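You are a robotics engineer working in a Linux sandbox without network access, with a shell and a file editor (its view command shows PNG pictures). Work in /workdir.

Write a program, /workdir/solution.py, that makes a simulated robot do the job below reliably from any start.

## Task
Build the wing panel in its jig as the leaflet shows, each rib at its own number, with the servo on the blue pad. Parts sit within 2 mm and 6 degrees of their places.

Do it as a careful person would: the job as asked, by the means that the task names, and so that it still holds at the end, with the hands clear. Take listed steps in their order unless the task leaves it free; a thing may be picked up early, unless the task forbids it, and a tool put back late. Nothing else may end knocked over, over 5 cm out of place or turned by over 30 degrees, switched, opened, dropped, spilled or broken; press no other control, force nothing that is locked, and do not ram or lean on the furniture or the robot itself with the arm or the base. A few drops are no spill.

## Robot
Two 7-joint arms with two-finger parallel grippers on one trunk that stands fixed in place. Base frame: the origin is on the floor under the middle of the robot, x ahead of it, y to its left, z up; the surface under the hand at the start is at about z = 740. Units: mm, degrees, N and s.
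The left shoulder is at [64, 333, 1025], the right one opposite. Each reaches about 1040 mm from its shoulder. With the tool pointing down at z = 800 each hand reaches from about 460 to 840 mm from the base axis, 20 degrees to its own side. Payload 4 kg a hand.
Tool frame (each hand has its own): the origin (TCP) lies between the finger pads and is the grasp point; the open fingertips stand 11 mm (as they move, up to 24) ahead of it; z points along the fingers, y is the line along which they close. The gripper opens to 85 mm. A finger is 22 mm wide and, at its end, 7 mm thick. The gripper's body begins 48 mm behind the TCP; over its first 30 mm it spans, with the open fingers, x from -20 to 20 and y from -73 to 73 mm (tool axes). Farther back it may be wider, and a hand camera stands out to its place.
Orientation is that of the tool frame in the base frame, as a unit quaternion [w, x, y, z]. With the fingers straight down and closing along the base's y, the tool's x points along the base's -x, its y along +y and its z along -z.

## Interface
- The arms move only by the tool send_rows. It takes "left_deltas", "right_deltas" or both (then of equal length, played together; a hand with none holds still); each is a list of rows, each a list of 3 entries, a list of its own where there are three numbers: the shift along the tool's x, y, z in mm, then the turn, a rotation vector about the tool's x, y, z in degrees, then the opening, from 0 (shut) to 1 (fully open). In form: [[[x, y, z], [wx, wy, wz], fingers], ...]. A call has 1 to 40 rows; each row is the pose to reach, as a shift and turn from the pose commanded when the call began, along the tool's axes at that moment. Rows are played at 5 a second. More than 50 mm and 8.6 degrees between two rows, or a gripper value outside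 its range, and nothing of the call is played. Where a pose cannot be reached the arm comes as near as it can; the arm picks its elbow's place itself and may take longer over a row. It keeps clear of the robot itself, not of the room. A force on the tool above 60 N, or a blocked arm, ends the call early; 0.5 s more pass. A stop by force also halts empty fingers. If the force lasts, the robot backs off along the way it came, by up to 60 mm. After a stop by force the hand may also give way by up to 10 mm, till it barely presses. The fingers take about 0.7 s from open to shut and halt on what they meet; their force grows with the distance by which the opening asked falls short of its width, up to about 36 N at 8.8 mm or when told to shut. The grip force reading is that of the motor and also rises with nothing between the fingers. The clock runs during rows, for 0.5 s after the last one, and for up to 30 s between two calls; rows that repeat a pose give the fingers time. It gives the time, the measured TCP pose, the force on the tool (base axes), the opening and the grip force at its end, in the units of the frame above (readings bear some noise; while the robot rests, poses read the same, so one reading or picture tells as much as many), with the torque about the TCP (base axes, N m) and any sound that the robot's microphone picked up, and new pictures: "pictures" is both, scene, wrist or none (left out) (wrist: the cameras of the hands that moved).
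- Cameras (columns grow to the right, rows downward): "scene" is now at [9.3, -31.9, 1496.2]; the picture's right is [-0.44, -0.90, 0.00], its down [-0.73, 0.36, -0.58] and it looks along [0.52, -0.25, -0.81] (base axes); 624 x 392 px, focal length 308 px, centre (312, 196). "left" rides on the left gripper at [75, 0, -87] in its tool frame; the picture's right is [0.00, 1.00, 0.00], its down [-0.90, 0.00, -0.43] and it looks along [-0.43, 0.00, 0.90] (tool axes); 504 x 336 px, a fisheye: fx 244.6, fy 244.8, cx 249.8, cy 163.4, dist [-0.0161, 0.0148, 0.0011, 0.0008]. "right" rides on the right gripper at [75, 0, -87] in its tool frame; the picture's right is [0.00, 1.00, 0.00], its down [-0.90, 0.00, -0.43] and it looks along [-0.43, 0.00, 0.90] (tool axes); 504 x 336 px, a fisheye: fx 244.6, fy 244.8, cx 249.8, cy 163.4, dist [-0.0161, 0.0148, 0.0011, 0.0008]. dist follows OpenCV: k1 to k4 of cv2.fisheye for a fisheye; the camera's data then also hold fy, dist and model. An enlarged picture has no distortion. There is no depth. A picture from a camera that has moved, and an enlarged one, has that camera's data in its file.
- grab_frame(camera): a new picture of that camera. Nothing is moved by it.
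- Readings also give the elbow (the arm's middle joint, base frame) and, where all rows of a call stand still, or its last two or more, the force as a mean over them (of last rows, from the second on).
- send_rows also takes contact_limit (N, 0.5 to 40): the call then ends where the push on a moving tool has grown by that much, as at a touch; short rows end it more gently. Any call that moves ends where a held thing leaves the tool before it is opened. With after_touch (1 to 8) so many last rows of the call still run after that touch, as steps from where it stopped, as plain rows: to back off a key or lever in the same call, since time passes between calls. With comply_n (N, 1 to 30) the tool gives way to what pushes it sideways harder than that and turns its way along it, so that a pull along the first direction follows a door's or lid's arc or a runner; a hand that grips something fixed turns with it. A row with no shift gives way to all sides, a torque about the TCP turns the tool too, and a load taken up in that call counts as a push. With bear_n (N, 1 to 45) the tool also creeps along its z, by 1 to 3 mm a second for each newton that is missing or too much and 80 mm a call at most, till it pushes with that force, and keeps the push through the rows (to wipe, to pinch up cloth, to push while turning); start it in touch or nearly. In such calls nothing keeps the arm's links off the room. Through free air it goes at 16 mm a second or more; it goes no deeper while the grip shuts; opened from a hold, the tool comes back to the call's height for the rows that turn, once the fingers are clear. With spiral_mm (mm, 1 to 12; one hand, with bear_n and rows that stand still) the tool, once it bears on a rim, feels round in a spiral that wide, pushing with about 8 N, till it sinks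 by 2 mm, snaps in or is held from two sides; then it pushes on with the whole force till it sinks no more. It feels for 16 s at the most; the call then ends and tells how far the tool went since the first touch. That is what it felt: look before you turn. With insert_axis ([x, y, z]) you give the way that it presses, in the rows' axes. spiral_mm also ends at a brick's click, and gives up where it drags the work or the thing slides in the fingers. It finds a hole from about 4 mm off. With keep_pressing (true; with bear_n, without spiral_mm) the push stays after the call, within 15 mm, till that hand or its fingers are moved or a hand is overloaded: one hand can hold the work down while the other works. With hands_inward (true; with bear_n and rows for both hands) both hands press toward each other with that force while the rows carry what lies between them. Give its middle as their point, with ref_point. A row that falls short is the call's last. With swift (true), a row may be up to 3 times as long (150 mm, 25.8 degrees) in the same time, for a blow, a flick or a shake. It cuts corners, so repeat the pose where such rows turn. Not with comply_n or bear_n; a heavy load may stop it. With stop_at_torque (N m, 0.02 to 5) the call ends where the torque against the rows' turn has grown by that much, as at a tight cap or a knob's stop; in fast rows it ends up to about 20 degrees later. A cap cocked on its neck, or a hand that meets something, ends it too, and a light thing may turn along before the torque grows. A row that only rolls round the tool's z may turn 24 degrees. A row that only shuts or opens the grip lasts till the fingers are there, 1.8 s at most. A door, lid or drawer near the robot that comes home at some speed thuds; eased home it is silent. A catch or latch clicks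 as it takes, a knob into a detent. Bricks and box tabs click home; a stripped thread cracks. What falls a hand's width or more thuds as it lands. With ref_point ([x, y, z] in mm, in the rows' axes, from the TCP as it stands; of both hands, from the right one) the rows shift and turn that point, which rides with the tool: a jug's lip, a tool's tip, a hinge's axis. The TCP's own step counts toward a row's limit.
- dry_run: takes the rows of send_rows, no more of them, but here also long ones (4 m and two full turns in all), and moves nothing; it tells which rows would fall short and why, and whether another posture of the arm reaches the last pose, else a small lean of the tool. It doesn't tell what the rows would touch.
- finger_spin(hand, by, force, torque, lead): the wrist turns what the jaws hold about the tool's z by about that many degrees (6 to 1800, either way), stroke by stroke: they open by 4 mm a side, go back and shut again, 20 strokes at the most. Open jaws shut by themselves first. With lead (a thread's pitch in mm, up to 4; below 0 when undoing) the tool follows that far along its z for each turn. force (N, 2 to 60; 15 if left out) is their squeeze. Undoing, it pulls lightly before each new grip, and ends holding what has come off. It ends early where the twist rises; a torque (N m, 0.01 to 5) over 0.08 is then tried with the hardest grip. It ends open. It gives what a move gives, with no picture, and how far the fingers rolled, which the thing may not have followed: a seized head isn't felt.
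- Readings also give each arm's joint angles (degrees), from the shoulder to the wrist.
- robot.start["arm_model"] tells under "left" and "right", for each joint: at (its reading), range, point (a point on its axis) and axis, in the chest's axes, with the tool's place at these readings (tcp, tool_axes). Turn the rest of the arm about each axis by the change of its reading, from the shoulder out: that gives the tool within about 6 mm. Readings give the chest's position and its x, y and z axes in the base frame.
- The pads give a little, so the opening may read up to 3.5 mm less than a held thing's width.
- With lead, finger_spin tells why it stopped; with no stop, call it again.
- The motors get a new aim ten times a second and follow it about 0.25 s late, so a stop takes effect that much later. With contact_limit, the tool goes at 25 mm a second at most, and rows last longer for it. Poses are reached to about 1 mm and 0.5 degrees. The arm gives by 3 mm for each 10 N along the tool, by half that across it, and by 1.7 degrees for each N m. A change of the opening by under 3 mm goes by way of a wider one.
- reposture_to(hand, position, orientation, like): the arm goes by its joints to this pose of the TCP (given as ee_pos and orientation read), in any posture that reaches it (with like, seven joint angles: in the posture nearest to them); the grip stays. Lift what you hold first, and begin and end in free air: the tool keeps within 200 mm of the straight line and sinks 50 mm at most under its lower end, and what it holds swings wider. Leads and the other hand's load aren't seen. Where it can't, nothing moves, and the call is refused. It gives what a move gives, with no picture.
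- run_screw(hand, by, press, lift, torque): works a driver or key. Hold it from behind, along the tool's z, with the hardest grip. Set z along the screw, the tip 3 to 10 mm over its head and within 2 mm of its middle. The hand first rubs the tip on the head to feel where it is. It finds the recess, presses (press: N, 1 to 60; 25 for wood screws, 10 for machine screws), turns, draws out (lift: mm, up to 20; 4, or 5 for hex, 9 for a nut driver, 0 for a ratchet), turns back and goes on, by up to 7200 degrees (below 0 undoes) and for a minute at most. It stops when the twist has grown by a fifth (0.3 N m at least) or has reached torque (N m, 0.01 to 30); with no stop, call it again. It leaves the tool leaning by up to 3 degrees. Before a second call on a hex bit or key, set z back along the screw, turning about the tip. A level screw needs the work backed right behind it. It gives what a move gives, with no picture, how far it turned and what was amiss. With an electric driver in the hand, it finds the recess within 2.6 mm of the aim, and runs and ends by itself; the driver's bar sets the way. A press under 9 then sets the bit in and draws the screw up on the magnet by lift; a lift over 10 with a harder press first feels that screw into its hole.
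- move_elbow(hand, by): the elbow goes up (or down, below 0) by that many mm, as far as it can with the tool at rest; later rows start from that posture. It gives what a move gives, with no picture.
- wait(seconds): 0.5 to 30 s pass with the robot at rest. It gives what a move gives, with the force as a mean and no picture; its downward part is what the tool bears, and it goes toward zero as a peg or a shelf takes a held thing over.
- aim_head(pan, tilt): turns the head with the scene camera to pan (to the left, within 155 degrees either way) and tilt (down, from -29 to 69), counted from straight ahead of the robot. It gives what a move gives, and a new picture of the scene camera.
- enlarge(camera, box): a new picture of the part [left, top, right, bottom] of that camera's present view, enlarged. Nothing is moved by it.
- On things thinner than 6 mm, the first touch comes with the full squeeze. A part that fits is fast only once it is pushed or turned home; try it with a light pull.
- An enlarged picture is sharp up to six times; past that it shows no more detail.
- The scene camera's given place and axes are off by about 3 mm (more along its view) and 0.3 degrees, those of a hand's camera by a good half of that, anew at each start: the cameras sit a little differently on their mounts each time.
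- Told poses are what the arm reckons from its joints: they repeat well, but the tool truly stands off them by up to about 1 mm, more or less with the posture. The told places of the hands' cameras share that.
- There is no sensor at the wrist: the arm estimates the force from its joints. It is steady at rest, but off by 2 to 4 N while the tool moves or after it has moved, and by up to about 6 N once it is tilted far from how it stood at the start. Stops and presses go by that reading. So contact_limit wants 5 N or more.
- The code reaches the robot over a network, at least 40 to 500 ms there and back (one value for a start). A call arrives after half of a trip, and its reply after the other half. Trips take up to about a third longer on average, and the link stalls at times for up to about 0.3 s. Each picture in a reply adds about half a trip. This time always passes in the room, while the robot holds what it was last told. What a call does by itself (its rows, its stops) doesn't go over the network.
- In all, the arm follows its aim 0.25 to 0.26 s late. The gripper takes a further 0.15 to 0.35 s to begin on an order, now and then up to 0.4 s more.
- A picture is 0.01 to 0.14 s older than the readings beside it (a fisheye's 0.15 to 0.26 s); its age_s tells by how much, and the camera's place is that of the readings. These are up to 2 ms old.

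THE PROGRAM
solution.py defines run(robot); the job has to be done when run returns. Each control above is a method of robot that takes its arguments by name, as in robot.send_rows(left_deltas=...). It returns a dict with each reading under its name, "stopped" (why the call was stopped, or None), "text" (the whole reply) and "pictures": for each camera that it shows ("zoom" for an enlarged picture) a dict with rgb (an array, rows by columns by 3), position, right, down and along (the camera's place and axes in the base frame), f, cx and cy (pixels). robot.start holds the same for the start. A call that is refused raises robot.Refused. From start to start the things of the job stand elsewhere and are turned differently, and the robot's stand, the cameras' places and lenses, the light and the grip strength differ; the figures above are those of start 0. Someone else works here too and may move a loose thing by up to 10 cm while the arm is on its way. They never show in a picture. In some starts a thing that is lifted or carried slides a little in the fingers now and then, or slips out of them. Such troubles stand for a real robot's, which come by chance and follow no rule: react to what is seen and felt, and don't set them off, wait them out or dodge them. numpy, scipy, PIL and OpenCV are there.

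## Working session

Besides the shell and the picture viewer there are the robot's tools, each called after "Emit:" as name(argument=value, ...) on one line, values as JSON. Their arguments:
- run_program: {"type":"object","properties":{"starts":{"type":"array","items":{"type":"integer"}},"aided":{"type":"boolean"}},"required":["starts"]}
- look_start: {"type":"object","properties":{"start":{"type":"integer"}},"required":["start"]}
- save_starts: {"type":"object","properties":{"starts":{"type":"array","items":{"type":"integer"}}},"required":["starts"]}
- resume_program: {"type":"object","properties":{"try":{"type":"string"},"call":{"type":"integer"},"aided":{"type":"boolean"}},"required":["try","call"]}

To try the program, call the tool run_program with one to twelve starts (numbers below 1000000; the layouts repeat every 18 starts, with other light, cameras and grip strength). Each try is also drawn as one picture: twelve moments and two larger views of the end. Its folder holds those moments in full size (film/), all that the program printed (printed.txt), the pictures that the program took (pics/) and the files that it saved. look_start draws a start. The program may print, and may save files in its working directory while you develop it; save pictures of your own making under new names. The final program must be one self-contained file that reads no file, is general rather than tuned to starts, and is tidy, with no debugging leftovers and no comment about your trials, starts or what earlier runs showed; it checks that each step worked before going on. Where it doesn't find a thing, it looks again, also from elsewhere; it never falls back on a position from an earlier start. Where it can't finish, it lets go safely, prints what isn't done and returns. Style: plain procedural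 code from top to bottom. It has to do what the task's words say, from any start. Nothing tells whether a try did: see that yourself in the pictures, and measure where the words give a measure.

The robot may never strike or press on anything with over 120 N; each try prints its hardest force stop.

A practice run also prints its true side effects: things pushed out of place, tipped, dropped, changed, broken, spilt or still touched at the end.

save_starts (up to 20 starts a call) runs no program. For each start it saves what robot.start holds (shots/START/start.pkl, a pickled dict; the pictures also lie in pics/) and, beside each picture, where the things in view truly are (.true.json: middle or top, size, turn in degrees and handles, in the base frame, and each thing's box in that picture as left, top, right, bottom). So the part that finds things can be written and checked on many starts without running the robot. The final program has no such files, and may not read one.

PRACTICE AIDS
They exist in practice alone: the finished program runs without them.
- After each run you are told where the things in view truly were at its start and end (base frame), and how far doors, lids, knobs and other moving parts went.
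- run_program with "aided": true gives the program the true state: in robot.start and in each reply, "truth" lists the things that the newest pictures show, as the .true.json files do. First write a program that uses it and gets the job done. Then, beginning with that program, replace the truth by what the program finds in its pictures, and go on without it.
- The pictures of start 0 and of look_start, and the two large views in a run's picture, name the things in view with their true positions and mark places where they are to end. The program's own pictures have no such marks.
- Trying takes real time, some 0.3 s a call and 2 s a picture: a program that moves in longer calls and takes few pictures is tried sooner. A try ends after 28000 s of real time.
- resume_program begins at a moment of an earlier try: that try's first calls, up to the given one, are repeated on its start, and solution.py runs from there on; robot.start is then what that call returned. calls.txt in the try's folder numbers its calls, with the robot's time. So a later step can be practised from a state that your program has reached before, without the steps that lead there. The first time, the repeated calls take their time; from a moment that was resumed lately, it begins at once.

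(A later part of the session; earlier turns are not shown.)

```bash
cd /workdir; cat src/h_grasp.py src/i_seat.py src/k_run.py
```

```text
# ---------------------------------------------------------------- choosing a grip
# A grip is the pose of the part in the axes of the tool that holds it.

def goal_for(cell, part, grip, width, obstacles):
    """The pose at its place in which the right hand can set the part down with this grip."""
    goals = []
    for alike in part['alike']:
        goal = cell['jig']['pose'] @ part['place'] @ alike
        tool = goal @ inverse(grip)
        if tool[2, 2] < -0.75 and abs(tool[2, 1]) < 0.15 and all(reachable(cell, 'right', raised(tool, z)) for z in (0, 35)):
            if min(clearance(cell, tool, width + 3, obstacles)) > 0.3:
                goals.append((abs(wrap(bearing(tool[:3, 0]) - 60)), goal))
    return min(goals, key=lambda goal: goal[0])[1] if goals else None


def grasp_options(part):
    """Ways to take the part from above, the plainest first."""
    upright = inverse(level_line(part['pose'])) @ part['pose']
    rolled = np.degrees(np.arctan2(upright[2, 1], upright[1, 1]))
    half, bulk = part['size'][0] / 2, part['size'][1:].max()
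    best_spot = 68 - half if part['kind'] == 'rib' else 0
    spots = best_spot + np.arange(-18, 19) * (5.0 if part['kind'] == 'rib' else 9.5)
    spots = [0.0] if part['kind'] == 'servo' else spots[np.abs(spots) < half]
    options = []
    for quarter in (0, 90, 180, 270):
        slope = wrap(rolled + quarter)
        for lean in (0, slope / 2, slope):
            slack = slope - lean
            if abs(lean) < 48 and abs(slack) < (46 if part['kind'] == 'top' else 28):
                options += [(abs(lean) / 10 + abs(slack) * bulk / 150 + abs(spot - best_spot) / 30 + abs(tilt) / 9,
                             quarter, slack, spot, heading, tilt)
                            for spot in spots for heading in (0, 180) for tilt in (-30, -20, -10, 0, 8, 16, 24, 34, 46)]
    return sorted(options)


def grasp_poses(part, quarter, slack, spot, heading, tilt):
    """The tool's pose, the part's pose once the pads have squared it up, and the room it takes."""
    near = part['handle'][np.abs(part['handle'][:, 0] - spot) < 11]
    seen, squared = apply(roll(slack - quarter), near), apply(roll(-quarter), near)
    middle = (seen.min(0) + seen.max(0)) / 2
    depth = max(seen[:, 2].min() - (2.5 if part['kind'] == 'edge' else 1.0), seen[:, 2].max() - part['bite'])
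    width, frame = np.ptp(squared[:, 1]), part['pose'] @ roll(quarter - slack)
    tool = frame @ shift(spot, middle[1], depth) @ pointing(heading, tilt) @ shift(0, 0, -fingertip(width))
    held = frame @ shift((middle - (squared.min(0) + squared.max(0)) / 2) * (0, 1, 1)) @ roll(-quarter)
    return dict(tool=tool, held=held, width=width, span=np.ptp(seen[:, 1]),
                bite=seen[:, 2].max() - depth + 11 * abs(np.sin(np.radians(tilt))))


def plan_grasp(cell, part, more=np.zeros((0, 3))):
    """The best way for the right hand to take the part; None if there is no room for the fingers."""
    others = obstacle_points(placed(cell, [part]))
    around = np.concatenate([others, more, obstacle_points([part])])
    around = around[length(around - part['pose'][:3, 3]) < part['size'][0] / 2 + 220]
    best = None
    for cost, *option in grasp_options(part):
        if best is not None and cost >= best['cost']:
            break
        grasp = grasp_poses(part, *option)
        if grasp['tool'][2, 2] > -0.6 or not all(
                reachable(cell, 'right', grasp['tool'] @ shift(0, 0, z)) for z in (0, -45)):
            continue
        floor = clearance(cell, grasp['tool'], grasp['width'], around[:0])[1]
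        lift = max(0, -floor)
        tool = raised(grasp['tool'], lift)
        if grasp['bite'] - lift < 2.2:
            continue
        room, opening = max((min(3.5, clearance(cell, tool, grasp['span'] + spare, around)[0]) + spare / 100,
                             grasp['span'] + spare) for spare in (12, 8, 4.5))
        if room < 0.8:
            continue
        grip = inverse(tool) @ grasp['held']
        cost += max(0, 3 - room) + (15 if goal_for(cell, part, grip, grasp['width'], others) is None else 0)
        cost += abs(twist(cell, 'right', tool)) / 150 + max(0, lift - 3) / 2
        if best is None or cost < best['cost']:
            best = dict(cost=cost, tool=tool, grip=grip, width=grasp['width'], opening=opening, grounded=floor < 0.8)
    return best


# ---------------------------------------------------------------- taking and carrying

def holding(cell, hand):
    return cell[hand]['opening'] == 0 and finger_gap(cell, hand) > 1.2


def shut_on(cell, hand, width):
    """Shut the fingers; whether they have met something of about that width."""
    set_fingers(cell, hand, 0)
    return max(1.2, width - 3.8) < finger_gap(cell, hand) < width + 1.8


def let_go(cell, hand, opening, back=45.0):
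    set_fingers(cell, hand, opening)
    move(cell, hand, cell[hand]['aim'] @ shift(0, 0, -back), step=15)


def take(cell, part, grasp):
    """Go in along the fingers from the pose above the grasp, and shut them on the part."""
    tool = grasp['tool']
    move(cell, 'right', tool @ shift(0, 0, -24), step=15)
    stopped = creep(cell, 'right', raised(tool, -4) if grasp['grounded'] else tool, limit=6 if grasp['grounded'] else 8)
    if stopped and tool_pose(cell, 'right')[2, 3] > tool[2, 3] + 3:
        let_go(cell, 'right', grasp['opening'])
        raise Setback('the fingers met something')
    if not shut_on(cell, 'right', grasp['width']):
        let_go(cell, 'right', grasp['opening'])
        raise Setback('the fingers missed')
    sunk = (inverse(tool) @ tool_pose(cell, 'right'))[2, 3] * (not grasp['grounded'])
    part.update(grip=shift(0, 0, -sunk) @ grasp['grip'], last=part['pose'], pose=None)


def pick(cell, part, grasp):
    """Look at the part once more from just above it, and take it."""
    travel(cell, 'right', grasp['tool'] @ shift(0, 0, -45), grasp['opening'])
    turns = np.degrees(2 / part['size'][0])
    found = fit(part, part['pose'], spread((1, 1.5, 0.7), (1, turns / 2, 2 * turns), level_line(part['pose'])),
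                [snap(cell, 'right')], placed(cell, [part]))
    if found['count'] > 12 and found['share'] < 0.4:
        raise Setback('it has moved')
    tool = found['pose'] @ inverse(part['pose']) @ grasp['tool']
    sideways = (tool[:3, 3] - grasp['tool'][:3, 3]) @ grasp['tool'][:3, 1]
    take(cell, part, dict(grasp, tool=grasp['tool'] @ shift(0, sideways, 0)))


def check_hold(cell, part):
    part['last'] = tool_pose(cell, 'right') @ part['grip']
    if not holding(cell, 'right'):
        raise Setback('it slipped out of the fingers')


def haul(cell, part, pose, step=35.0):
    """Move the held part to a pose."""
    stopped = move(cell, 'right', pose @ inverse(part['grip']), step=step, pivot=part['grip'][:3, 3])
    check_hold(cell, part)
    if stopped:
        raise Setback('it ran into something')


def aloft(cell, part, pose):
    """The pose, raised if need be so that the part passes over everything."""
    top = obstacle_points(placed(cell, [part]))[:, 2].max()
    return raised(pose, max(0, top + 12 - apply(pose, part['edges'][:, 0])[:, 2].min()))


def carry(cell, part, pose):
    """Lift the held part, draw it away from the leaflet and take it to above the pose."""
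    now = aloft(cell, part, cell['right']['aim'] @ part['grip'])
    haul(cell, part, now, step=12)
    beyond = apply(inverse(cell['jig']['pose']), now[:3, 3])[0] + part['size'][0] / 2 - 205
    if beyond > 0:
        haul(cell, part, shift(-beyond * cell['jig']['pose'][:3, 0]) @ now)
    haul(cell, part, aloft(cell, part, pose))


def put_aside(cell, part):
    """Lay the held part down on the nearest free and level ground."""
    jig, obstacles = cell['jig']['pose'], obstacle_points(placed(cell, [part]))
    now = inverse(jig) @ tool_pose(cell, 'right') @ part['grip']
    attitude = roll(90 * np.round(turn_of(inverse(level_line(now)) @ now)[0] / 90))
    taken = cKDTree(apply(inverse(jig), obstacles)[:, :2])
    spots = [(np.hypot(x - now[0, 3], y - now[1, 3]) + abs(wrap(angle - bearing(now[:3, 0]))) + abs(y) / 3, x, y, angle)
             for x in range(-120, 130, 20) for y in range(-640, 420, 12) for angle in (0, 90, 180, 270)]
    for _, x, y, angle in sorted(spots):
        pose = shift(x, y, 0) @ yaw(angle) @ attitude
        points = apply(pose, part['edges'][::3, 0])
        ground = ground_height(np.concatenate([points + (8, 8, 0), points - (8, 8, 0)]))
        if np.ptp(ground) > 0 or ground[0] < TABLE or points[:, 0].max() > 215 or taken.query(points[:, :2])[0].min() < 22:
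            continue
        pose = jig @ raised(pose, ground[0] - points[:, 2].min())
        tool = pose @ inverse(part['grip'])
        if reachable(cell, 'right', tool) and clearance(cell, tool, finger_gap(cell, 'right') + 8, obstacles)[0] > 3:
            carry(cell, part, pose)
            haul(cell, part, raised(pose, 14), step=15)
            creep(cell, 'right', raised(tool, -6), limit=6)
            part['pose'] = pose
            break
    let_go(cell, 'right', finger_gap(cell, 'right') + 8)


def lying_on(cell, part):
    """A loose part that lies across this one, if there is one."""
    own = apply(part['pose'], part['core'])
    for other in placed(cell, [part])[1:]:
        offsets = apply(other['pose'], other['core'])[:, None] - own
        if misplacement(cell, other) > 3 and np.any((length(offsets[..., :2]) < 3.2) & (offsets[..., 2] > 2.8)):
            return other
    return None


# ---------------------------------------------------------------- gripping anew

def measure_held(cell, hand, part, views, unsure):
    """Refine the grip from views of the held part."""
    tool = tool_pose(cell, hand)
    others = placed(cell, [part])
    for scale in (unsure, 3 * unsure):
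        turn = np.degrees(scale / part['size'][0]) * 3
        doubt = spread((scale, 0.7, scale), (0.6, turn, 0.35), tool)
        found = fit(part, tool @ part['grip'], doubt, views, others, pivot=apply(tool, [0, 0, 18]), tries=150)
        if found['count'] < 25:
            return tool @ part['grip']
        if found['share'] > 0.5:
            part['grip'] = inverse(tool) @ found['pose']
            return found['pose']
    raise Setback('it does not show in the fingers')


def plan_turnover(cell, part):
    """Poses for passing the part to the left hand, which takes it by one end and rolls it upright."""
    slope, half = 30.0, part['size'][0] / 2
    held_at = apply(inverse(part['grip']), [0, 0, 20])[0]
    ends = sorted((-1, 1), key=lambda end: -abs(end * half - held_at))
    for end, (x, y) in [(end, spot) for end in ends for spot in ((20, 130), (-40, 200), (80, 60), (20, 280))]:
        line = cell['jig']['pose'] @ shift(x, y, 0) @ yaw(90 * end) @ pitch(-slope * end)
        quarter = min((0, 90, 180, 270), key=lambda angle: (line @ roll(angle) @ inverse(part['grip']))[2, 2])
        offered = aloft(cell, part, raised(line @ roll(quarter), -100))
        offered = raised(offered, 12 + max(0, part['size'][0] < SPAN and 20))
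        stub = part['handle'][end * part['handle'][:, 0] > half - 18]
        middle = np.r_[end * (half - 18), (stub.min(0) + stub.max(0))[1:] / 2]
        for flip in (0, 180):
            hold = shift(middle) @ yaw(90 + 90 * end) @ pointing(0, 90) @ yaw(flip) @ shift(0, 0, -fingertip(5))
            taking = offered @ hold
            giving = taking @ yaw(end * quarter)
            yield dict(offered=offered, hold=hold, taking=taking, giving=giving, width=np.ptp(stub[:, 1]))

# ---------------------------------------------------------------- setting a part in the jig

ENTRY = dict(comb=7.0, edge=6.0, rib=13.0, servo=19.0, top=5.5)
RETRIES = [(0, 0), (0, 0), (0.35, 0.4), (-0.35, -0.4), (0.35, -0.5), (-0.35, 0.5)]


def offsets_from(part, pose, goal):
    """How far the part's edge points are from where they belong, in the axes of the goal."""
    points = part['edges'][:, 0]
    return apply(inverse(goal) @ pose, points) - points


def nearest_goal(cell, part, pose):
    goals = [cell['jig']['pose'] @ part['place'] @ alike for alike in part['alike']]
    return min(goals, key=lambda goal: length(turn_of(inverse(goal) @ pose)))


def misplacement(cell, part):
    """The largest distance of any point of the part from its place."""
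    if part['pose'] is None:
        return np.inf
    return length(offsets_from(part, part['pose'], nearest_goal(cell, part, part['pose']))).max()


def heights(cell, part, pose):
    """How far the points along the middle of the part are above their seat."""
    goal = nearest_goal(cell, part, pose)
    return (apply(pose, part['core']) - apply(goal, part['core']))[:, 2]


def seated(cell, part):
    if part['pose'] is None:
        return False
    error = inverse(nearest_goal(cell, part, part['pose'])) @ part['pose']
    return (length(error[:3, 3]) < 1.5 and length(turn_of(error)) < 4.5 and misplacement(cell, part) < 2.8
            and heights(cell, part, part['pose']).max() < 0.9)


def watch(cell, part):
    """Bring the left hand's camera to where it sees the part's place from the side."""
    jig = cell['jig']['pose']
    x, y, _ = part['place'][:3, 3]
    if part['size'][0] == SPAN:
        poses = [camera_at([side, 270, 210], -90, 50) for side in (max(x - 190, -150), x - 125, min(x + 130, 145), x - 60)]
    else:
        poses = [camera_at([30, max(250, y + 260), 200], -90, 65)]
    pose = next((jig @ pose for pose in poses if reachable(cell, 'left', jig @ pose)), jig @ poses[-1])
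    if length(cell['left']['aim'][:3, 3] - pose[:3, 3]) > 5:
        move(cell, 'left', pose, opening=85)
        view = snap(cell, 'left')
        found = fit_jig(cell, view, spread(3, 0.4))
        if found['share'] > 0.45:
            correction, tool = jig @ inverse(found['pose']), tool_pose(cell, 'left')
            cell['left']['mount'] = inverse(tool) @ correction @ tool @ cell['left']['mount']
            view['pose'] = correction @ view['pose']
        cell['watch'] = view


def both_views(cell, part, pose):
    """The right hand's view, and the left hand's enlargement of the part and what is under it."""
    points = apply(pose, part['edges'][:, 0])
    points = np.concatenate([points + (0, 0, 8), points - (0, 0, 35), points + (12, 12, 0), points - (12, 12, 0)])
    return [anchor(cell, snap(cell, 'right')), anchor(cell, zoom(cell, 'left', cell['watch'], points))]


def measure_in_right(cell, part, unsure):
    check_hold(cell, part)
    return measure_held(cell, 'right', part, both_views(cell, part, part['last']), unsure)


def lower(cell, part, goal):
    """Line the held part up above its seat and let it down till it bears; whether it is home."""
    along = cell['jig']['pose'][:3, 0] * (part['kind'] == 'rib')
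    hover = shift(0.5 * along) @ raised(goal, ENTRY[part['kind']] + 3)
    for _ in range(3):
        haul(cell, part, hover, step=10)
        before = part['grip']
        measure_in_right(cell, part, 0.8)
        if length(offsets_from(part, part['grip'], before)).max() < 0.6:
            break
    stages = [(0.5, ENTRY[part['kind']] + 1.5), (0.5, 8.5), (-0.15, 6.5), (-0.1, -7)] if along.any() else [
        (0, ENTRY[part['kind']] + 1.5), (0, -7)]
    path = []
    for (ahead, high), (last_ahead, low) in zip(stages, stages[1:]):
        for t in np.linspace(0, 1, int((high - low) / 1.5) + 2)[:-1]:
            step = (ahead + t * (last_ahead - ahead)) * along + (high + t * (low - high)) * UP
            path.append(shift(step) @ goal @ inverse(part['grip']))
    follow(cell, 'right', path, contact_limit=10)
    return heights(cell, part, measure_in_right(cell, part, 1.0)).max() < 1.0


def seat(cell, part):
    """Carry the held part to its place, set it in and let go; whether the grip allowed that."""
    obstacles, width = obstacle_points(placed(cell, [part])), finger_gap(cell, 'right')
    goal = goal_for(cell, part, part['grip'], width, obstacles)
    if goal is None:
        return False
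    carry(cell, part, raised(goal, ENTRY[part['kind']] + 8))
    watch(cell, part)
    measure_in_right(cell, part, 2.0)
    for x, y in RETRIES:
        if goal_for(cell, part, part['grip'], width - 2, obstacles) is None:
            return False
        if lower(cell, part, shift(cell['jig']['pose'][:3, :3] @ (x, y, 0)) @ goal):
            break
        haul(cell, part, raised(part['last'], ENTRY[part['kind']]), step=5)
    else:
        raise Setback('it does not go in')
    part['pose'] = tool_pose(cell, 'right') @ part['grip']
    let_go(cell, 'right', width + 4.5, back=50)
    confirm(cell, part, both_views(cell, part, part['pose']), 1.0)
    return True

# ---------------------------------------------------------------- the job

def make_cell(robot):
    steps = make_steps()
    parts = [part for step in steps for part in step]
    cell = dict(robot=robot, reply=robot.start, jig=make_jig(parts), parts=parts)
    for hand in ('left', 'right'):
        shoulder = np.add(robot.start['arm_model'][hand]['point'][1], robot.start['chest position'])
        cell[hand] = dict(aim=told_pose(robot.start, hand), opening=85.0, shoulder=shoulder, mount=np.eye(4))
    return cell


def survey(cell):
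    """See which parts are on their rests, and search for the others."""
    jig, views = cell['jig']['pose'], []
    for x, y, slant in ((10, 320, (0, 0.4)), (10, 320, (0, -0.3)), (20, -320, (0, 0.3)), (20, -320, (0, -0.4))):
        views += look(cell, apply(jig, [x, y, 0]), slant, jig[:3, 0])
    for part in cell['parts']:
        part['last'] = part['pose'] = jig @ part['rack']
    for part in cell['parts']:
        if part['kind'] == 'servo' or not confirm(cell, part, views, 1.0) or length(part['pose'][:3, 3] - part['last'][:3, 3]) > 2.2:
            part['pose'] = None
    for part in cell['parts']:
        if part['pose'] is None:
            search(cell, part)


def locate(cell, part):
    """Make sure where the part is now."""
    if part['pose'] is not None:
        pose = part['pose']
        across = unit(np.cross(pose[:3, 0], UP))[:2]
        views = [view for side in (-0.35, 0.35) for view in look(cell, pose[:3, 3], side * across, pose[:3, 0], 190)]
        if confirm(cell, part, views):
            return True
        part.update(last=pose, pose=None)
    return search(cell, part)


def fetch(cell, part):
    """Take the part into the right hand, after clearing away what lies on it."""
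    above = lying_on(cell, part)
    grasp = plan_grasp(cell, above or part)
    if grasp is None:
        raise Setback('there is no room for the fingers')
    pick(cell, above or part, grasp)
    if above:
        put_aside(cell, above)
        raise Setback('something lay on it')


def recover(cell):
    """Lay down what the right hand still holds, and take both hands out of the way."""
    park_left(cell)
    held = [part for part in cell['parts'] if part['pose'] is None and 'grip' in part]
    try:
        if held and holding(cell, 'right'):
            put_aside(cell, held[0])
    except Setback:
        pass
    for part in held:
        del part['grip']


def install(cell, part):
    for _ in range(5):
        try:
            park_left(cell)
            if not locate(cell, part):
                return False
            if not seated(cell, part):
                fetch(cell, part)
                if not seat(cell, part):
                    raise Setback('the grip does not suit')
                del part['grip']
            if seated(cell, part):
                return True
        except Setback as trouble:
            print(f"{part['name']}: {trouble}")
            recover(cell)
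    return False


def run(robot):
    cell = make_cell(robot)
    park_left(cell)
    if not find_jig(cell) or not calibrate(cell):
        print('Not done: the jig was not found.')
        return
    survey(cell)
    for part in cell['parts']:
        if not install(cell, part):
            print('Not done:', part['name'])
            break
    park_left(cell)
    travel(cell, 'right', cell['jig']['pose'] @ shift(-40, -150, 220) @ pointing(0), opening=85)
```

```bash
cd /workdir; cat dev/tail.py dev/off.py dev/show.py dev/lg.sh dev/sub.py; nproc; free -g
```

```text
# ---- development logging
import pickle as _pk, time as _time
np.set_printoptions(precision=2, suppress=True, linewidth=200)
_S = dict(n=0, cell=None, f=None)
def log(*a):
    if _S['f'] is None: _S['f'] = open('log.txt', 'w')
    t = _S['cell']['reply']['time_s'] if _S['cell'] else 0
    _S['f'].write('%6.1f ' % t + ' '.join(str(x) for x in a) + '\n'); _S['f'].flush()
def _rel(cell, pose):
    j = cell['jig']['pose']
    p = pose if j is None else inverse(j) @ pose
    return p
def _diff(A, B):
    D = inverse(B) @ A; return np.r_[A[:3, 3] - B[:3, 3], B[:3, :3] @ turn_of(D)]
_play = play
def play(cell, hand, path, **options):
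    _S['cell'] = cell
    s = _play(cell, hand, path, **options); r = cell['reply']
    p = _rel(cell, path[-1]); sw, hd = swing_and_heading(p)
    extra = [l[:160] for l in r['text'].split('\n') if 'sound' in l or 'short by' in l or 'heard' in l]
    log('   .', hand[0], len(path), np.round(p[:3, 3], 1), 'h%.0f s%.0f' % (hd, length(sw)), 'res', np.round(_diff(tool_pose(cell, hand), path[-1]), 1), 'F', r[hand + '_force'], 'gap', r[hand + '_finger_gap'], (s or '')[11:70], *extra)
    return s
_hand_view = hand_view
def hand_view(cell, hand, picture):
    _S['cell'] = cell
    v = _hand_view(cell, hand, picture); _S['n'] += 1; v['id'] = _S['n']
    state = {k: x for k, x in cell['reply'].items() if k not in ('pictures', 'text', 'arm_model')}
    _pk.dump(dict(picture, state=state, hand=hand, fixed=v['pose'], jig=cell['jig']['pose'], poses={p['name']: p['pose'] for p in cell['parts']}), open('v%03d.pkl' % _S['n'], 'wb'))
    log('   view', _S['n'], hand, 'zoom' if v['dist'] is None else '')
    return v
def _J(cell, pose):
    if pose is None: return None
    p = inverse(cell['jig']['pose']) @ pose; l = level_line(p)
    return '%s y%.1f p%.1f r%.0f' % (np.round(p[:3, 3], 1), bearing(p[:3, 0]), np.degrees(np.arcsin(p[2, 0])), turn_of(inverse(l) @ p)[0])
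def _err(cell, part, pose):
    return np.round(_diff(pose, nearest_goal(cell, part, pose)), 2)
def _wrap(name, after=None, before=None):
    f = globals()[name]
    def g(*a, **k):
        if before: before(*a, **k)
        try: r = f(*a, **k)
        except Setback as e:
            if not getattr(e, 'logged', 0): log('SETBACK in', name, e); e.logged = 1
            raise
        if after: after(r, *a, **k)
        return r
    globals()[name] = g
_lastfit = {}
_wrap('fit', lambda r, *a, **k: _lastfit.update(r))
_wrap('anchor', lambda r, *a: log('   anchor %.2f %d' % (_lastfit['share'], _lastfit['count'])) if _lastfit['share'] < 0.6 else None)
_wrap('confirm', lambda r, cell, part, *a, **k: log('  confirm', part['name'], r, '%.2f %d' % (_lastfit['share'], _lastfit['count']), _J(cell, part['pose'])))
_wrap('best_match', lambda r, cell, parts, guesses, *a: log('  match', [p['name'] for p in parts], len(guesses), '->', r.get('part', {}).get('name'), '%.2f %.2f' % (r['score'], r.get('share', 0)), _J(cell, r.get('pose'))))
_wrap('search', lambda r, cell, part, *a: log('SEARCHED', part['name'], r, _J(cell, part['pose'])), lambda cell, part, *a: log('SEARCH', part['name']))
_wrap('plan_grasp', lambda r, cell, part, *a, **k: log('  grasp', part['name'], r and ('cost %.1f open %.1f w %.1f' % (r['cost'], r['opening'], r['width']), r['grounded'], np.round(apply(inverse(r['grip']), [0, 0, 24]), 1), 'h%.0f s%.0f' % (swing_and_heading(r['tool'])[1], length(swing_and_heading(r['tool'])[0])))))
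_wrap('measure_held', lambda r, cell, hand, part, *a: log('  held', hand[0], '%.2f %d' % (_lastfit['share'], _lastfit['count']), 'err', _err(cell, part, r), 'tip', np.round(apply(inverse(part['grip']), [0, 0, 24]), 1)))
_wrap('lower', lambda r, cell, part, *a: log(' LOWER', part['name'], r))
for _n in ('take', 'pick', 'haul', 'put_aside', 'fetch'): _wrap(_n)
_wrap('seat', lambda r, cell, part: log(' SEAT', part['name'], r, part['pose'] is not None and _err(cell, part, part['pose']), seated(cell, part)))
_wrap('install', lambda r, cell, part: log('INSTALLED', part['name'], r), lambda cell, part: log('=====', part['name']))
_wrap('calibrate', lambda r, cell: log('JIG', cell['jig']['pose'][:3, 3], turn_of(cell['jig']['pose']), 'mount', apply(cell['right']['mount'], CAMERA) - CAMERA))
import sys, glob, pickle, json, time
sys.path.insert(0,'/workdir/dev')
for f in sorted(glob.glob('/workdir/src/[a-y]_*.py')): exec(compile(open(f).read(), f, 'exec'))
from tools import hstack, vstack
np.set_printoptions(precision=2, suppress=True, linewidth=200)
def lv(f):
    p=pickle.load(open(f+'.pkl','rb')); v=make_view(p,p['state']); v['state']=p['state']; v['name']=f; return v
def draw(view, items, others=(), scale=2, crop=None):
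    im=cv2.resize(view['image'][:,:,::-1].clip(0,255).astype(np.uint8),None,fx=scale,fy=scale,interpolation=cv2.INTER_CUBIC)
    for thing,pose,col in items:
        e,o=visible_edges(view,thing,pose,[t for t in others if t is not thing])
        for (u,v),k in zip(project(view,e[:,0])*scale-.5,o):
            cv2.circle(im,(int(u*16),int(v*16)),16 if k else 10,col if k else (255,255,255),-1,cv2.LINE_AA,4)
    if crop is not None: im=im[int(crop[1]*scale):int(crop[3]*scale),int(crop[0]*scale):int(crop[2]*scale)]
    return im
def draw_hands(view,scale=2):
    im=cv2.resize(view['image'][:,:,::-1].clip(0,255).astype(np.uint8),None,fx=scale,fy=scale,interpolation=cv2.INTER_CUBIC)
    im=np.clip(im*1.6,0,255).astype(np.uint8)
    for h in view['hands']:
        for s in h['solids']:
            P=apply(h['pose'],edge_points(s,1.0)[:,0]); P=P[(P-view['pose'][:3,3])@view['pose'][:3,2]>5]
            for u,v in project(view,P)*scale:
                if 0<u<2000 and 0<v<2000: cv2.circle(im,(int(u),int(v)),1,(0,255,0),-1)
    return im
def ortho(view,T,ur,vr,res,axes=(0,2),w=0,grid=5,lab=10,gain=1.0):
    us=np.arange(ur[0],ur[1],1/res); vs=np.arange(vr[1],vr[0],-1/res)
    P=np.zeros((len(vs),len(us),3))+w; P[...,axes[0]]=us[None]; P[...,axes[1]]=vs[:,None]
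    im=cv2.remap(view['image'],(project(view,apply(T,P))-.5).astype(np.float32),None,cv2.INTER_CUBIC)
    out=np.clip(im[:,:,::-1]*gain,0,255).astype(np.uint8).copy()
    if grid:
        for u in np.arange(np.ceil(ur[0]/grid)*grid,ur[1],grid):
            for v in np.arange(np.ceil(vr[0]/grid)*grid,vr[1],grid):
                cv2.drawMarker(out,(int(round((u-ur[0])*res)),int(round((vr[1]-v)*res))),(255,255,0),cv2.MARKER_CROSS,3,1)
        for u in np.arange(np.ceil(ur[0]/lab)*lab,ur[1],lab): cv2.putText(out,'%d'%u,(int((u-ur[0])*res)-8,11),0,.4,(255,0,0),1)
        for v in np.arange(np.ceil(vr[0]/lab)*lab,vr[1],lab): cv2.putText(out,'%d'%v,(0,int((vr[1]-v)*res)+4),0,.4,(255,0,0),1)
    return out
def grid_save(ims,cols,f='/workdir/v/m.png'):
    cv2.imwrite(f,vstack([hstack(ims[i:i+cols]) for i in range(0,len(ims),cols)]))
def diff(A,B):
    D=inverse(B)@A; return np.r_[A[:3,3]-B[:3,3],B[:3,:3]@turn_of(D)]
def load_view(run,n):
    p=pickle.load(open('/workdir/runs/%s/v%03d.pkl'%(run,n),'rb')); v=make_view(p,p['state']); v['pose']=p['fixed']; v['state']=p['state']; v['jig']=p['jig']; v['poses']=p['poses']; v['hand']=p['hand']; v['id']=n; return v
def bgr(v,label=None):
    im=v['image'][:,:,::-1].clip(0,255).astype(np.uint8).copy()
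    cv2.putText(im,str(label if label is not None else v.get('id','')),(3,14),0,.5,(0,255,255),1); return im
def off_cell(jig=None,poses=None):
    parts=make_parts(); cell=dict(jig=make_jig(parts),parts=parts); cell['jig']['pose']=jig
    for h,sg in(('left',1),('right',-1)): cell[h]=dict(shoulder=np.array([62,334*sg,1025.]),mount=np.eye(4),opening=85.)
    for p in cell['parts']: p['pose']=(poses or {}).get(p['name'])
    return cell
def P(cell,name): return [p for p in cell['parts'] if p['name']==name][0]
exec(open('/workdir/dev/off.py').read())
run,cols=sys.argv[1],int(sys.argv[2]); ns=[]
for a in sys.argv[3:]:
    ns+= list(range(int(a.split('-')[0]),int(a.split('-')[1])+1)) if '-' in a else [int(a)]
grid_save([bgr(load_view(run,n)) for n in ns],cols)
#!/bin/bash
# lg.sh RUN from to [all]
if [ -z "$4" ]; then awk -v a=$2 -v b=$3 '$1>=a && $1<=b' /workdir/runs/$1/log.txt | grep -v -E '^ *[0-9.]+ +(\.|view|anchor) ' | sed -e 's/  */ /g' -e 's/np\.//' | cut -c1-150
else awk -v a=$2 -v b=$3 '$1>=a && $1<=b' /workdir/runs/$1/log.txt | sed -e 's/  */ /g' -e 's/np\.//' -e 's/(right hand): the force on the tool changed by as mu/TOUCH/' | cut -c1-170; fi
def sub(f,a,b):
    f='/workdir/src/'+f; s=open(f).read(); assert s.count(a)==1,(f,s.count(a),a); open(f,'w').write(s.replace(a,b))
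2
               total        used        free      shared  buff/cache   available
Mem:               3           0           3           0           0           3
Swap:              0           0           0
```

```bash
cd /workdir; ls runs/014_start0 | head -20; ls runs/014_start0 | wc -l; ls runs/*.png runs/014_start0/*.png 2>/dev/null; bash dev/lg.sh 014_start0 0 330 | head -70
```

```text
calls.txt
film
film.png
log.txt
pics
printed.txt
solution.py
v001.pkl
v002.pkl
v003.pkl
v004.pkl
v005.pkl
v006.pkl
v007.pkl
v008.pkl
v009.pkl
v010.pkl
v011.pkl
v012.pkl
v013.pkl
256
runs/014_start0/film.png
 44.0 JIG [ 519.93 -279.72 766.68] [-0.04 0.03 -0.11] mount [0.05 1.65 0.03]
 66.2 confirm dark comb True 0.82 409 [ 20.3 -263.1 1.4] y-0.0 p0.1 r1
 66.2 confirm red comb True 0.81 450 [ 19.8 -292. -0.2] y-0.0 p0.1 r1
 66.2 confirm leading edge True 0.91 256 [ 20. -232.2 -0.4] y-0.0 p0.1 r3
 66.2 confirm trailing edge True 0.91 356 [ 20. -327.7 -2.1] y0.1 p0.1 r-1
 66.2 confirm rib 1 True 0.76 218 [101.6 304.6 0.4] y-0.2 p-0.4 r0
 66.2 confirm rib 2 True 0.78 206 [101.9 384.6 0.5] y0.1 p-0.4 r1
 66.2 confirm rib 3 True 0.75 204 [101.6 264.7 0.6] y-0.2 p-0.2 r0
 66.2 confirm rib 4 True 0.75 200 [101.5 344.6 0.3] y-0.0 p-0.3 r0
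 66.2 confirm rib 5 True 0.72 191 [-81.4 364.4 2. ] y-0.1 p-0.4 r0
 66.2 confirm rib 6 True 0.73 190 [-81.7 285.2 1.8] y-0.2 p-0.5 r0
 66.2 confirm rib 7 True 0.73 158 [-81.3 404.4 1.5] y0.1 p-0.2 r1
 66.2 confirm rib 8 True 0.71 146 [-81.9 245.6 1.8] y-0.1 p-0.2 r-0
 66.2 confirm rib 9 True 0.70 172 [-81.6 324.9 1.8] y-0.2 p-0.4 r1
 66.2 confirm carbon spar True 0.81 348 [ 20.1 -363.3 -2.2] y0.1 p0.1 r1
 66.2 confirm front stringer True 0.74 348 [ 19.9 -392.1 -2.4] y0.1 p0.1 r1
 66.2 confirm rear stringer True 0.74 348 [ 20. -421. -3.] y0.1 p0.1 r-2
 66.2 SEARCH servo
 97.9 confirm rib 8 True 0.75 264 [-81.7 244.4 1.3] y-0.5 p0.6 r-1
 97.9 match ['servo'] 1 -> servo 0.85 0.85 [-126.6 143.8 -11.4] y22.8 p0.2 r0
 111.9 match ['servo'] 1 -> servo 0.80 0.80 [-126.3 143.7 -11.8] y23.0 p-0.7 r-0
 111.9 SEARCHED servo True [-126.3 143.7 -11.8] y23.0 p-0.7 r-0
 111.9 ===== dark comb
 124.4 confirm dark comb True 0.82 444 [ 20. -262.4 0.9] y0.0 p0.1 r0
 124.4 grasp dark comb ('cost 0.5 open 17.1 w 5.0', False_, array([ 9.5, -0. , -4.6]), 'h-0 s0')
 148.3 held r 0.90 174 err [ 1.22 -0.77 18.21 -0.18 -0.1 -0.07] tip [ 8.8 -0.5 -4. ]
 151.8 held r 0.91 171 err [ 0.56 -0.35 9.69 -0.15 -0.27 -0.08] tip [ 8.8 -0.6 -3.7]
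 156.0 held r 0.91 166 err [ 0.51 0.18 2.83 0.84 -0.39 -0. ] tip [ 9. -0.4 -3.8]
 156.0 LOWER dark comb False
 160.5 held r 0.91 172 err [ 0.18 0.24 9.56 -0.02 -0.06 0.09] tip [ 9.3 -0.4 -3.5]
 165.2 held r 0.89 164 err [ 0.4 0.15 -0.05 -0.04 -0.12 -0.05] tip [ 9.1 -0.4 -3.7]
 165.2 LOWER dark comb True
 170.3 confirm dark comb True 0.90 332 [ 0.2 -0.3 16.3] y-89.9 p-0.1 r1
 170.3 SEAT dark comb True [ 0.22 -0.3 -0.24 0.05 -0.79 0.06] True
 170.3 INSTALLED dark comb True
 170.3 ===== red comb
 183.2 confirm red comb True 0.80 449 [ 20.3 -291.8 -0.2] y0.1 p0.1 r1
 183.2 grasp red comb ('cost 0.5 open 15.1 w 3.0', False_, array([ 9.5, -0. , -5.6]), 'h-0 s0')
 204.0 SETBACK in haul it slipped out of the fingers
 204.0 SEARCH red comb
 223.6 confirm dark comb True 0.87 664 [-0.1 -0.2 16.5] y-90.0 p0.1 r-0
 223.6 confirm leading edge True 0.91 620 [ 19.8 -230.9 -0.2] y-0.2 p0.0 r8
 223.6 match ['red comb'] 5 -> red comb 0.85 0.85 [ 22.2 -261.9 -12.8] y-8.2 p0.2 r-1
 244.7 match ['red comb'] 1 -> red comb 0.83 0.83 [ 22.4 -262.2 -13.1] y-8.2 p0.1 r-0
 244.7 SEARCHED red comb True [ 22.4 -262.2 -13.1] y-8.2 p0.1 r-0
 244.7 grasp red comb ('cost 0.4 open 15.1 w 3.0', True_, array([ 9.5, -0. , -4.9]), 'h-8 s0')
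 271.1 held r 0.89 206 err [ 0.19 -0.52 23.75 -0.18 -0.19 0.23] tip [ 9.3 -0.4 -3.8]
 274.8 held r 0.92 193 err [ 0.23 -0.37 9.41 -0.26 -0.45 -0.29] tip [ 9.4 -0.1 -4. ]
 277.7 held r 0.90 196 err [ 0.21 -0.3 9.48 -0.09 -0.09 -0.31] tip [ 9.5 -0.2 -4. ]
 282.2 held r 0.91 180 err [ 0.17 -0.59 0.19 -0.13 -0.26 -0.05] tip [ 9.2 -0.3 -4.2]
 282.2 LOWER red comb True
 287.4 confirm red comb True 0.90 336 [52.2 -0.5 14.4] y-90.1 p0.0 r1
 287.4 SEAT red comb True [ 0.2 -0.5 -0.09 -0.05 -1.45 -0.06] True
 287.4 INSTALLED red comb True
 287.4 ===== leading edge
 301.6 confirm leading edge True 0.84 356 [ 20.2 -231.4 -1. ] y-0.1 p-0.1 r4
 301.6 grasp leading edge ('cost 0.4 open 20.3 w 8.0', False_, array([ 0. , -0. , -6.7]), 'h-0 s0')
 327.9 held r 0.68 128 err [-1.19 -0.93 25.57 -0.22 -0.21 -0.04] tip [ 0. 0.3 -7. ]
```

View /workdir/start0/pics/000_scene.png

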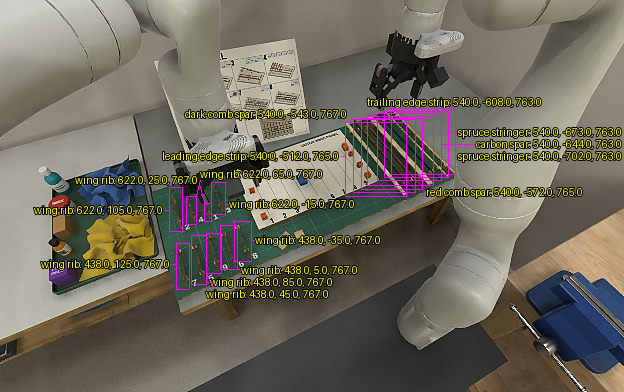

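```bash
cd /workdir; for s in 1 4 7 10 12; do echo "=== $s"; cat runs/014_start$s/printed.txt | head -20; grep -E 'SETBACK|SEARCHED|INSTALLED .* False' runs/014_start$s/log.txt | sed -e 's/  */ /g' | cut -c1-120; done
```

```text
=== 1
dark comb: it has moved
front stringer: it slipped out of the fingers
front stringer: it does not go in
front stringer: the fingers met something
front stringer: the fingers met something
front stringer: the fingers met something
Not done: front stringer
 96.3 SEARCHED dark comb True [-173.1 -260.2 -17.8] y89.5 p-0.8 r46
 124.5 SEARCHED servo True [-122.1 147.6 -11.6] y35.6 p-0.6 r-0
 158.0 SEARCHED carbon spar True [ -17.9 -365.6 -14.3] y-175.0 p-0.1 r-1
 196.4 SEARCHED front stringer True [ 128.8 -496.8 -24.4] y177.6 p-0.1 r-8
 249.1 SEARCHED dark comb True [-172.4 -222.6 -6. ] y-90.6 p1.2 r-26
 255.4 SETBACK in pick it has moved
 359.1 SEARCHED dark comb True [-175.2 -165.4 -20. ] y-91.0 p-0.0 r-1
1094.8 SETBACK in haul it slipped out of the fingers
1123.4 SEARCHED front stringer True [ 30.1 -319.6 1.8] y95.9 p0.3 r3
1194.3 SETBACK in seat it does not go in
1240.8 SETBACK in take the fingers met something
1270.0 SETBACK in take the fingers met something
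1299.0 SETBACK in take the fingers met something
1299.0 INSTALLED front stringer False
=== 4
red comb: it does not go in
carbon spar: it does not go in
carbon spar: the fingers missed
carbon spar: the fingers missed
carbon spar: the fingers missed
Not done: carbon spar
 102.4 SEARCHED red comb True [ 19.5 -290.7 -0.8] y-179.9 p-0.1 r2
 139.7 SEARCHED servo True [-109.4 96.7 -6.7] y-0.1 p-19.2 r-0
 175.8 SEARCHED carbon spar True [ 77.7 -451.5 -15.8] y163.4 p2.4 r57
 213.2 SEARCHED front stringer True [ 39.2 -455.9 -16. ] y160.4 p2.0 r48
 249.2 SEARCHED rear stringer True [ 19.1 -392.6 -0.8] y-0.0 p-0.1 r-34
 375.2 SETBACK in seat it does not go in
1131.8 SETBACK in seat it does not go in
1140.4 SETBACK in haul it ran into something
1177.5 SEARCHED carbon spar True [-56.8 -81.7 12.1] y35.4 p12.5 r-10
1233.2 SETBACK in take the fingers missed
1253.2 SETBACK in take the fingers missed
1273.4 SETBACK in take the fingers missed
1273.4 INSTALLED carbon spar False
=== 7
red comb: it does not go in
red comb: it does not go in
red comb: it does not go in
red comb: it does not go in
trailing edge: the grip does not suit
trailing edge: the fingers missed
trailing edge: the fingers missed
trailing edge: the grip does not suit
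trailing edge: the grip does not suit
Not done: trailing edge
 110.2 SEARCHED trailing edge True [ 60.6 -500.2 -26.2] y-11.7 p-0.1 r172
 154.4 SEARCHED servo True [-158. 86.3 -12. ] y31.5 p0.1 r-0
 301.2 SETBACK in seat it does not go in
 350.7 SEARCHED red comb True [50.7 1.8 17.8] y90.3 p1.0 r1
 436.3 SETBACK in seat it does not go in
 486.2 SEARCHED red comb True [51.5 0.3 17.7] y90.2 p0.9 r6
 574.2 SETBACK in seat it does not go in
 624.6 SEARCHED red comb True [51.5 1.8 17.7] y-89.8 p-1.0 r-0
 705.1 SETBACK in seat it does not go in
 757.3 SEARCHED red comb True [51.3 0.2 17.8] y-89.8 p-1.0 r-5
 952.5 SETBACK in take the fingers missed
1012.1 SEARCHED trailing edge True [ 38.5 -465.4 -26.2] y-174.3 p-0.0 r172
1035.6 SETBACK in take the fingers missed
1096.6 SEARCHED trailing edge True [ 15. -476.9 -25.5] y-174.2 p-0.1 r171
1173.6 INSTALLED trailing edge False
=== 10
rear stringer: the fingers met something
rear stringer: the fingers met something
rear stringer: the fingers missed
rear stringer: the fingers missed
rear stringer: the fingers missed
Not done: rear stringer
 112.2 SEARCHED servo True [-161.6 146.9 -11.8] y90.4 p-0.3 r-22
 161.1 SEARCHED rear stringer True [ 57.6 -443.7 -15.7] y-15.5 p-2.6 r12
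1109.9 SETBACK in take the fingers met something
1141.0 SETBACK in take the fingers met something
1175.3 SETBACK in take the fingers missed
1229.5 SEARCHED rear stringer True [ 57.8 -443.6 -15.4] y-10.8 p-2.5 r15
1250.2 SETBACK in take the fingers missed
1285.3 SETBACK in take the fingers missed
1285.3 INSTALLED rear stringer False
=== 12
red comb: it has moved
red comb: it has moved
red comb: there is no room for the fingers
red comb: there is no room for the fingers
red comb: there is no room for the fingers
Not done: red comb
 94.5 SEARCHED red comb True [ 17.8 -511.9 -18.7] y169.1 p0.0 r-156
 137.3 SEARCHED servo True [-120.2 148.8 -11.3] y47.9 p-0.7 r-0
 172.9 SEARCHED front stringer True [ 19.1 -393.1 -1.1] y-0.1 p-0.1 r-44
 234.4 SETBACK in pick it has moved
 257.3 SETBACK in pick it has moved
 271.7 SETBACK in fetch there is no room for the fingers
 289.5 SETBACK in fetch there is no room for the fingers
 307.5 SETBACK in fetch there is no room for the fingers
 307.5 INSTALLED red comb False
```

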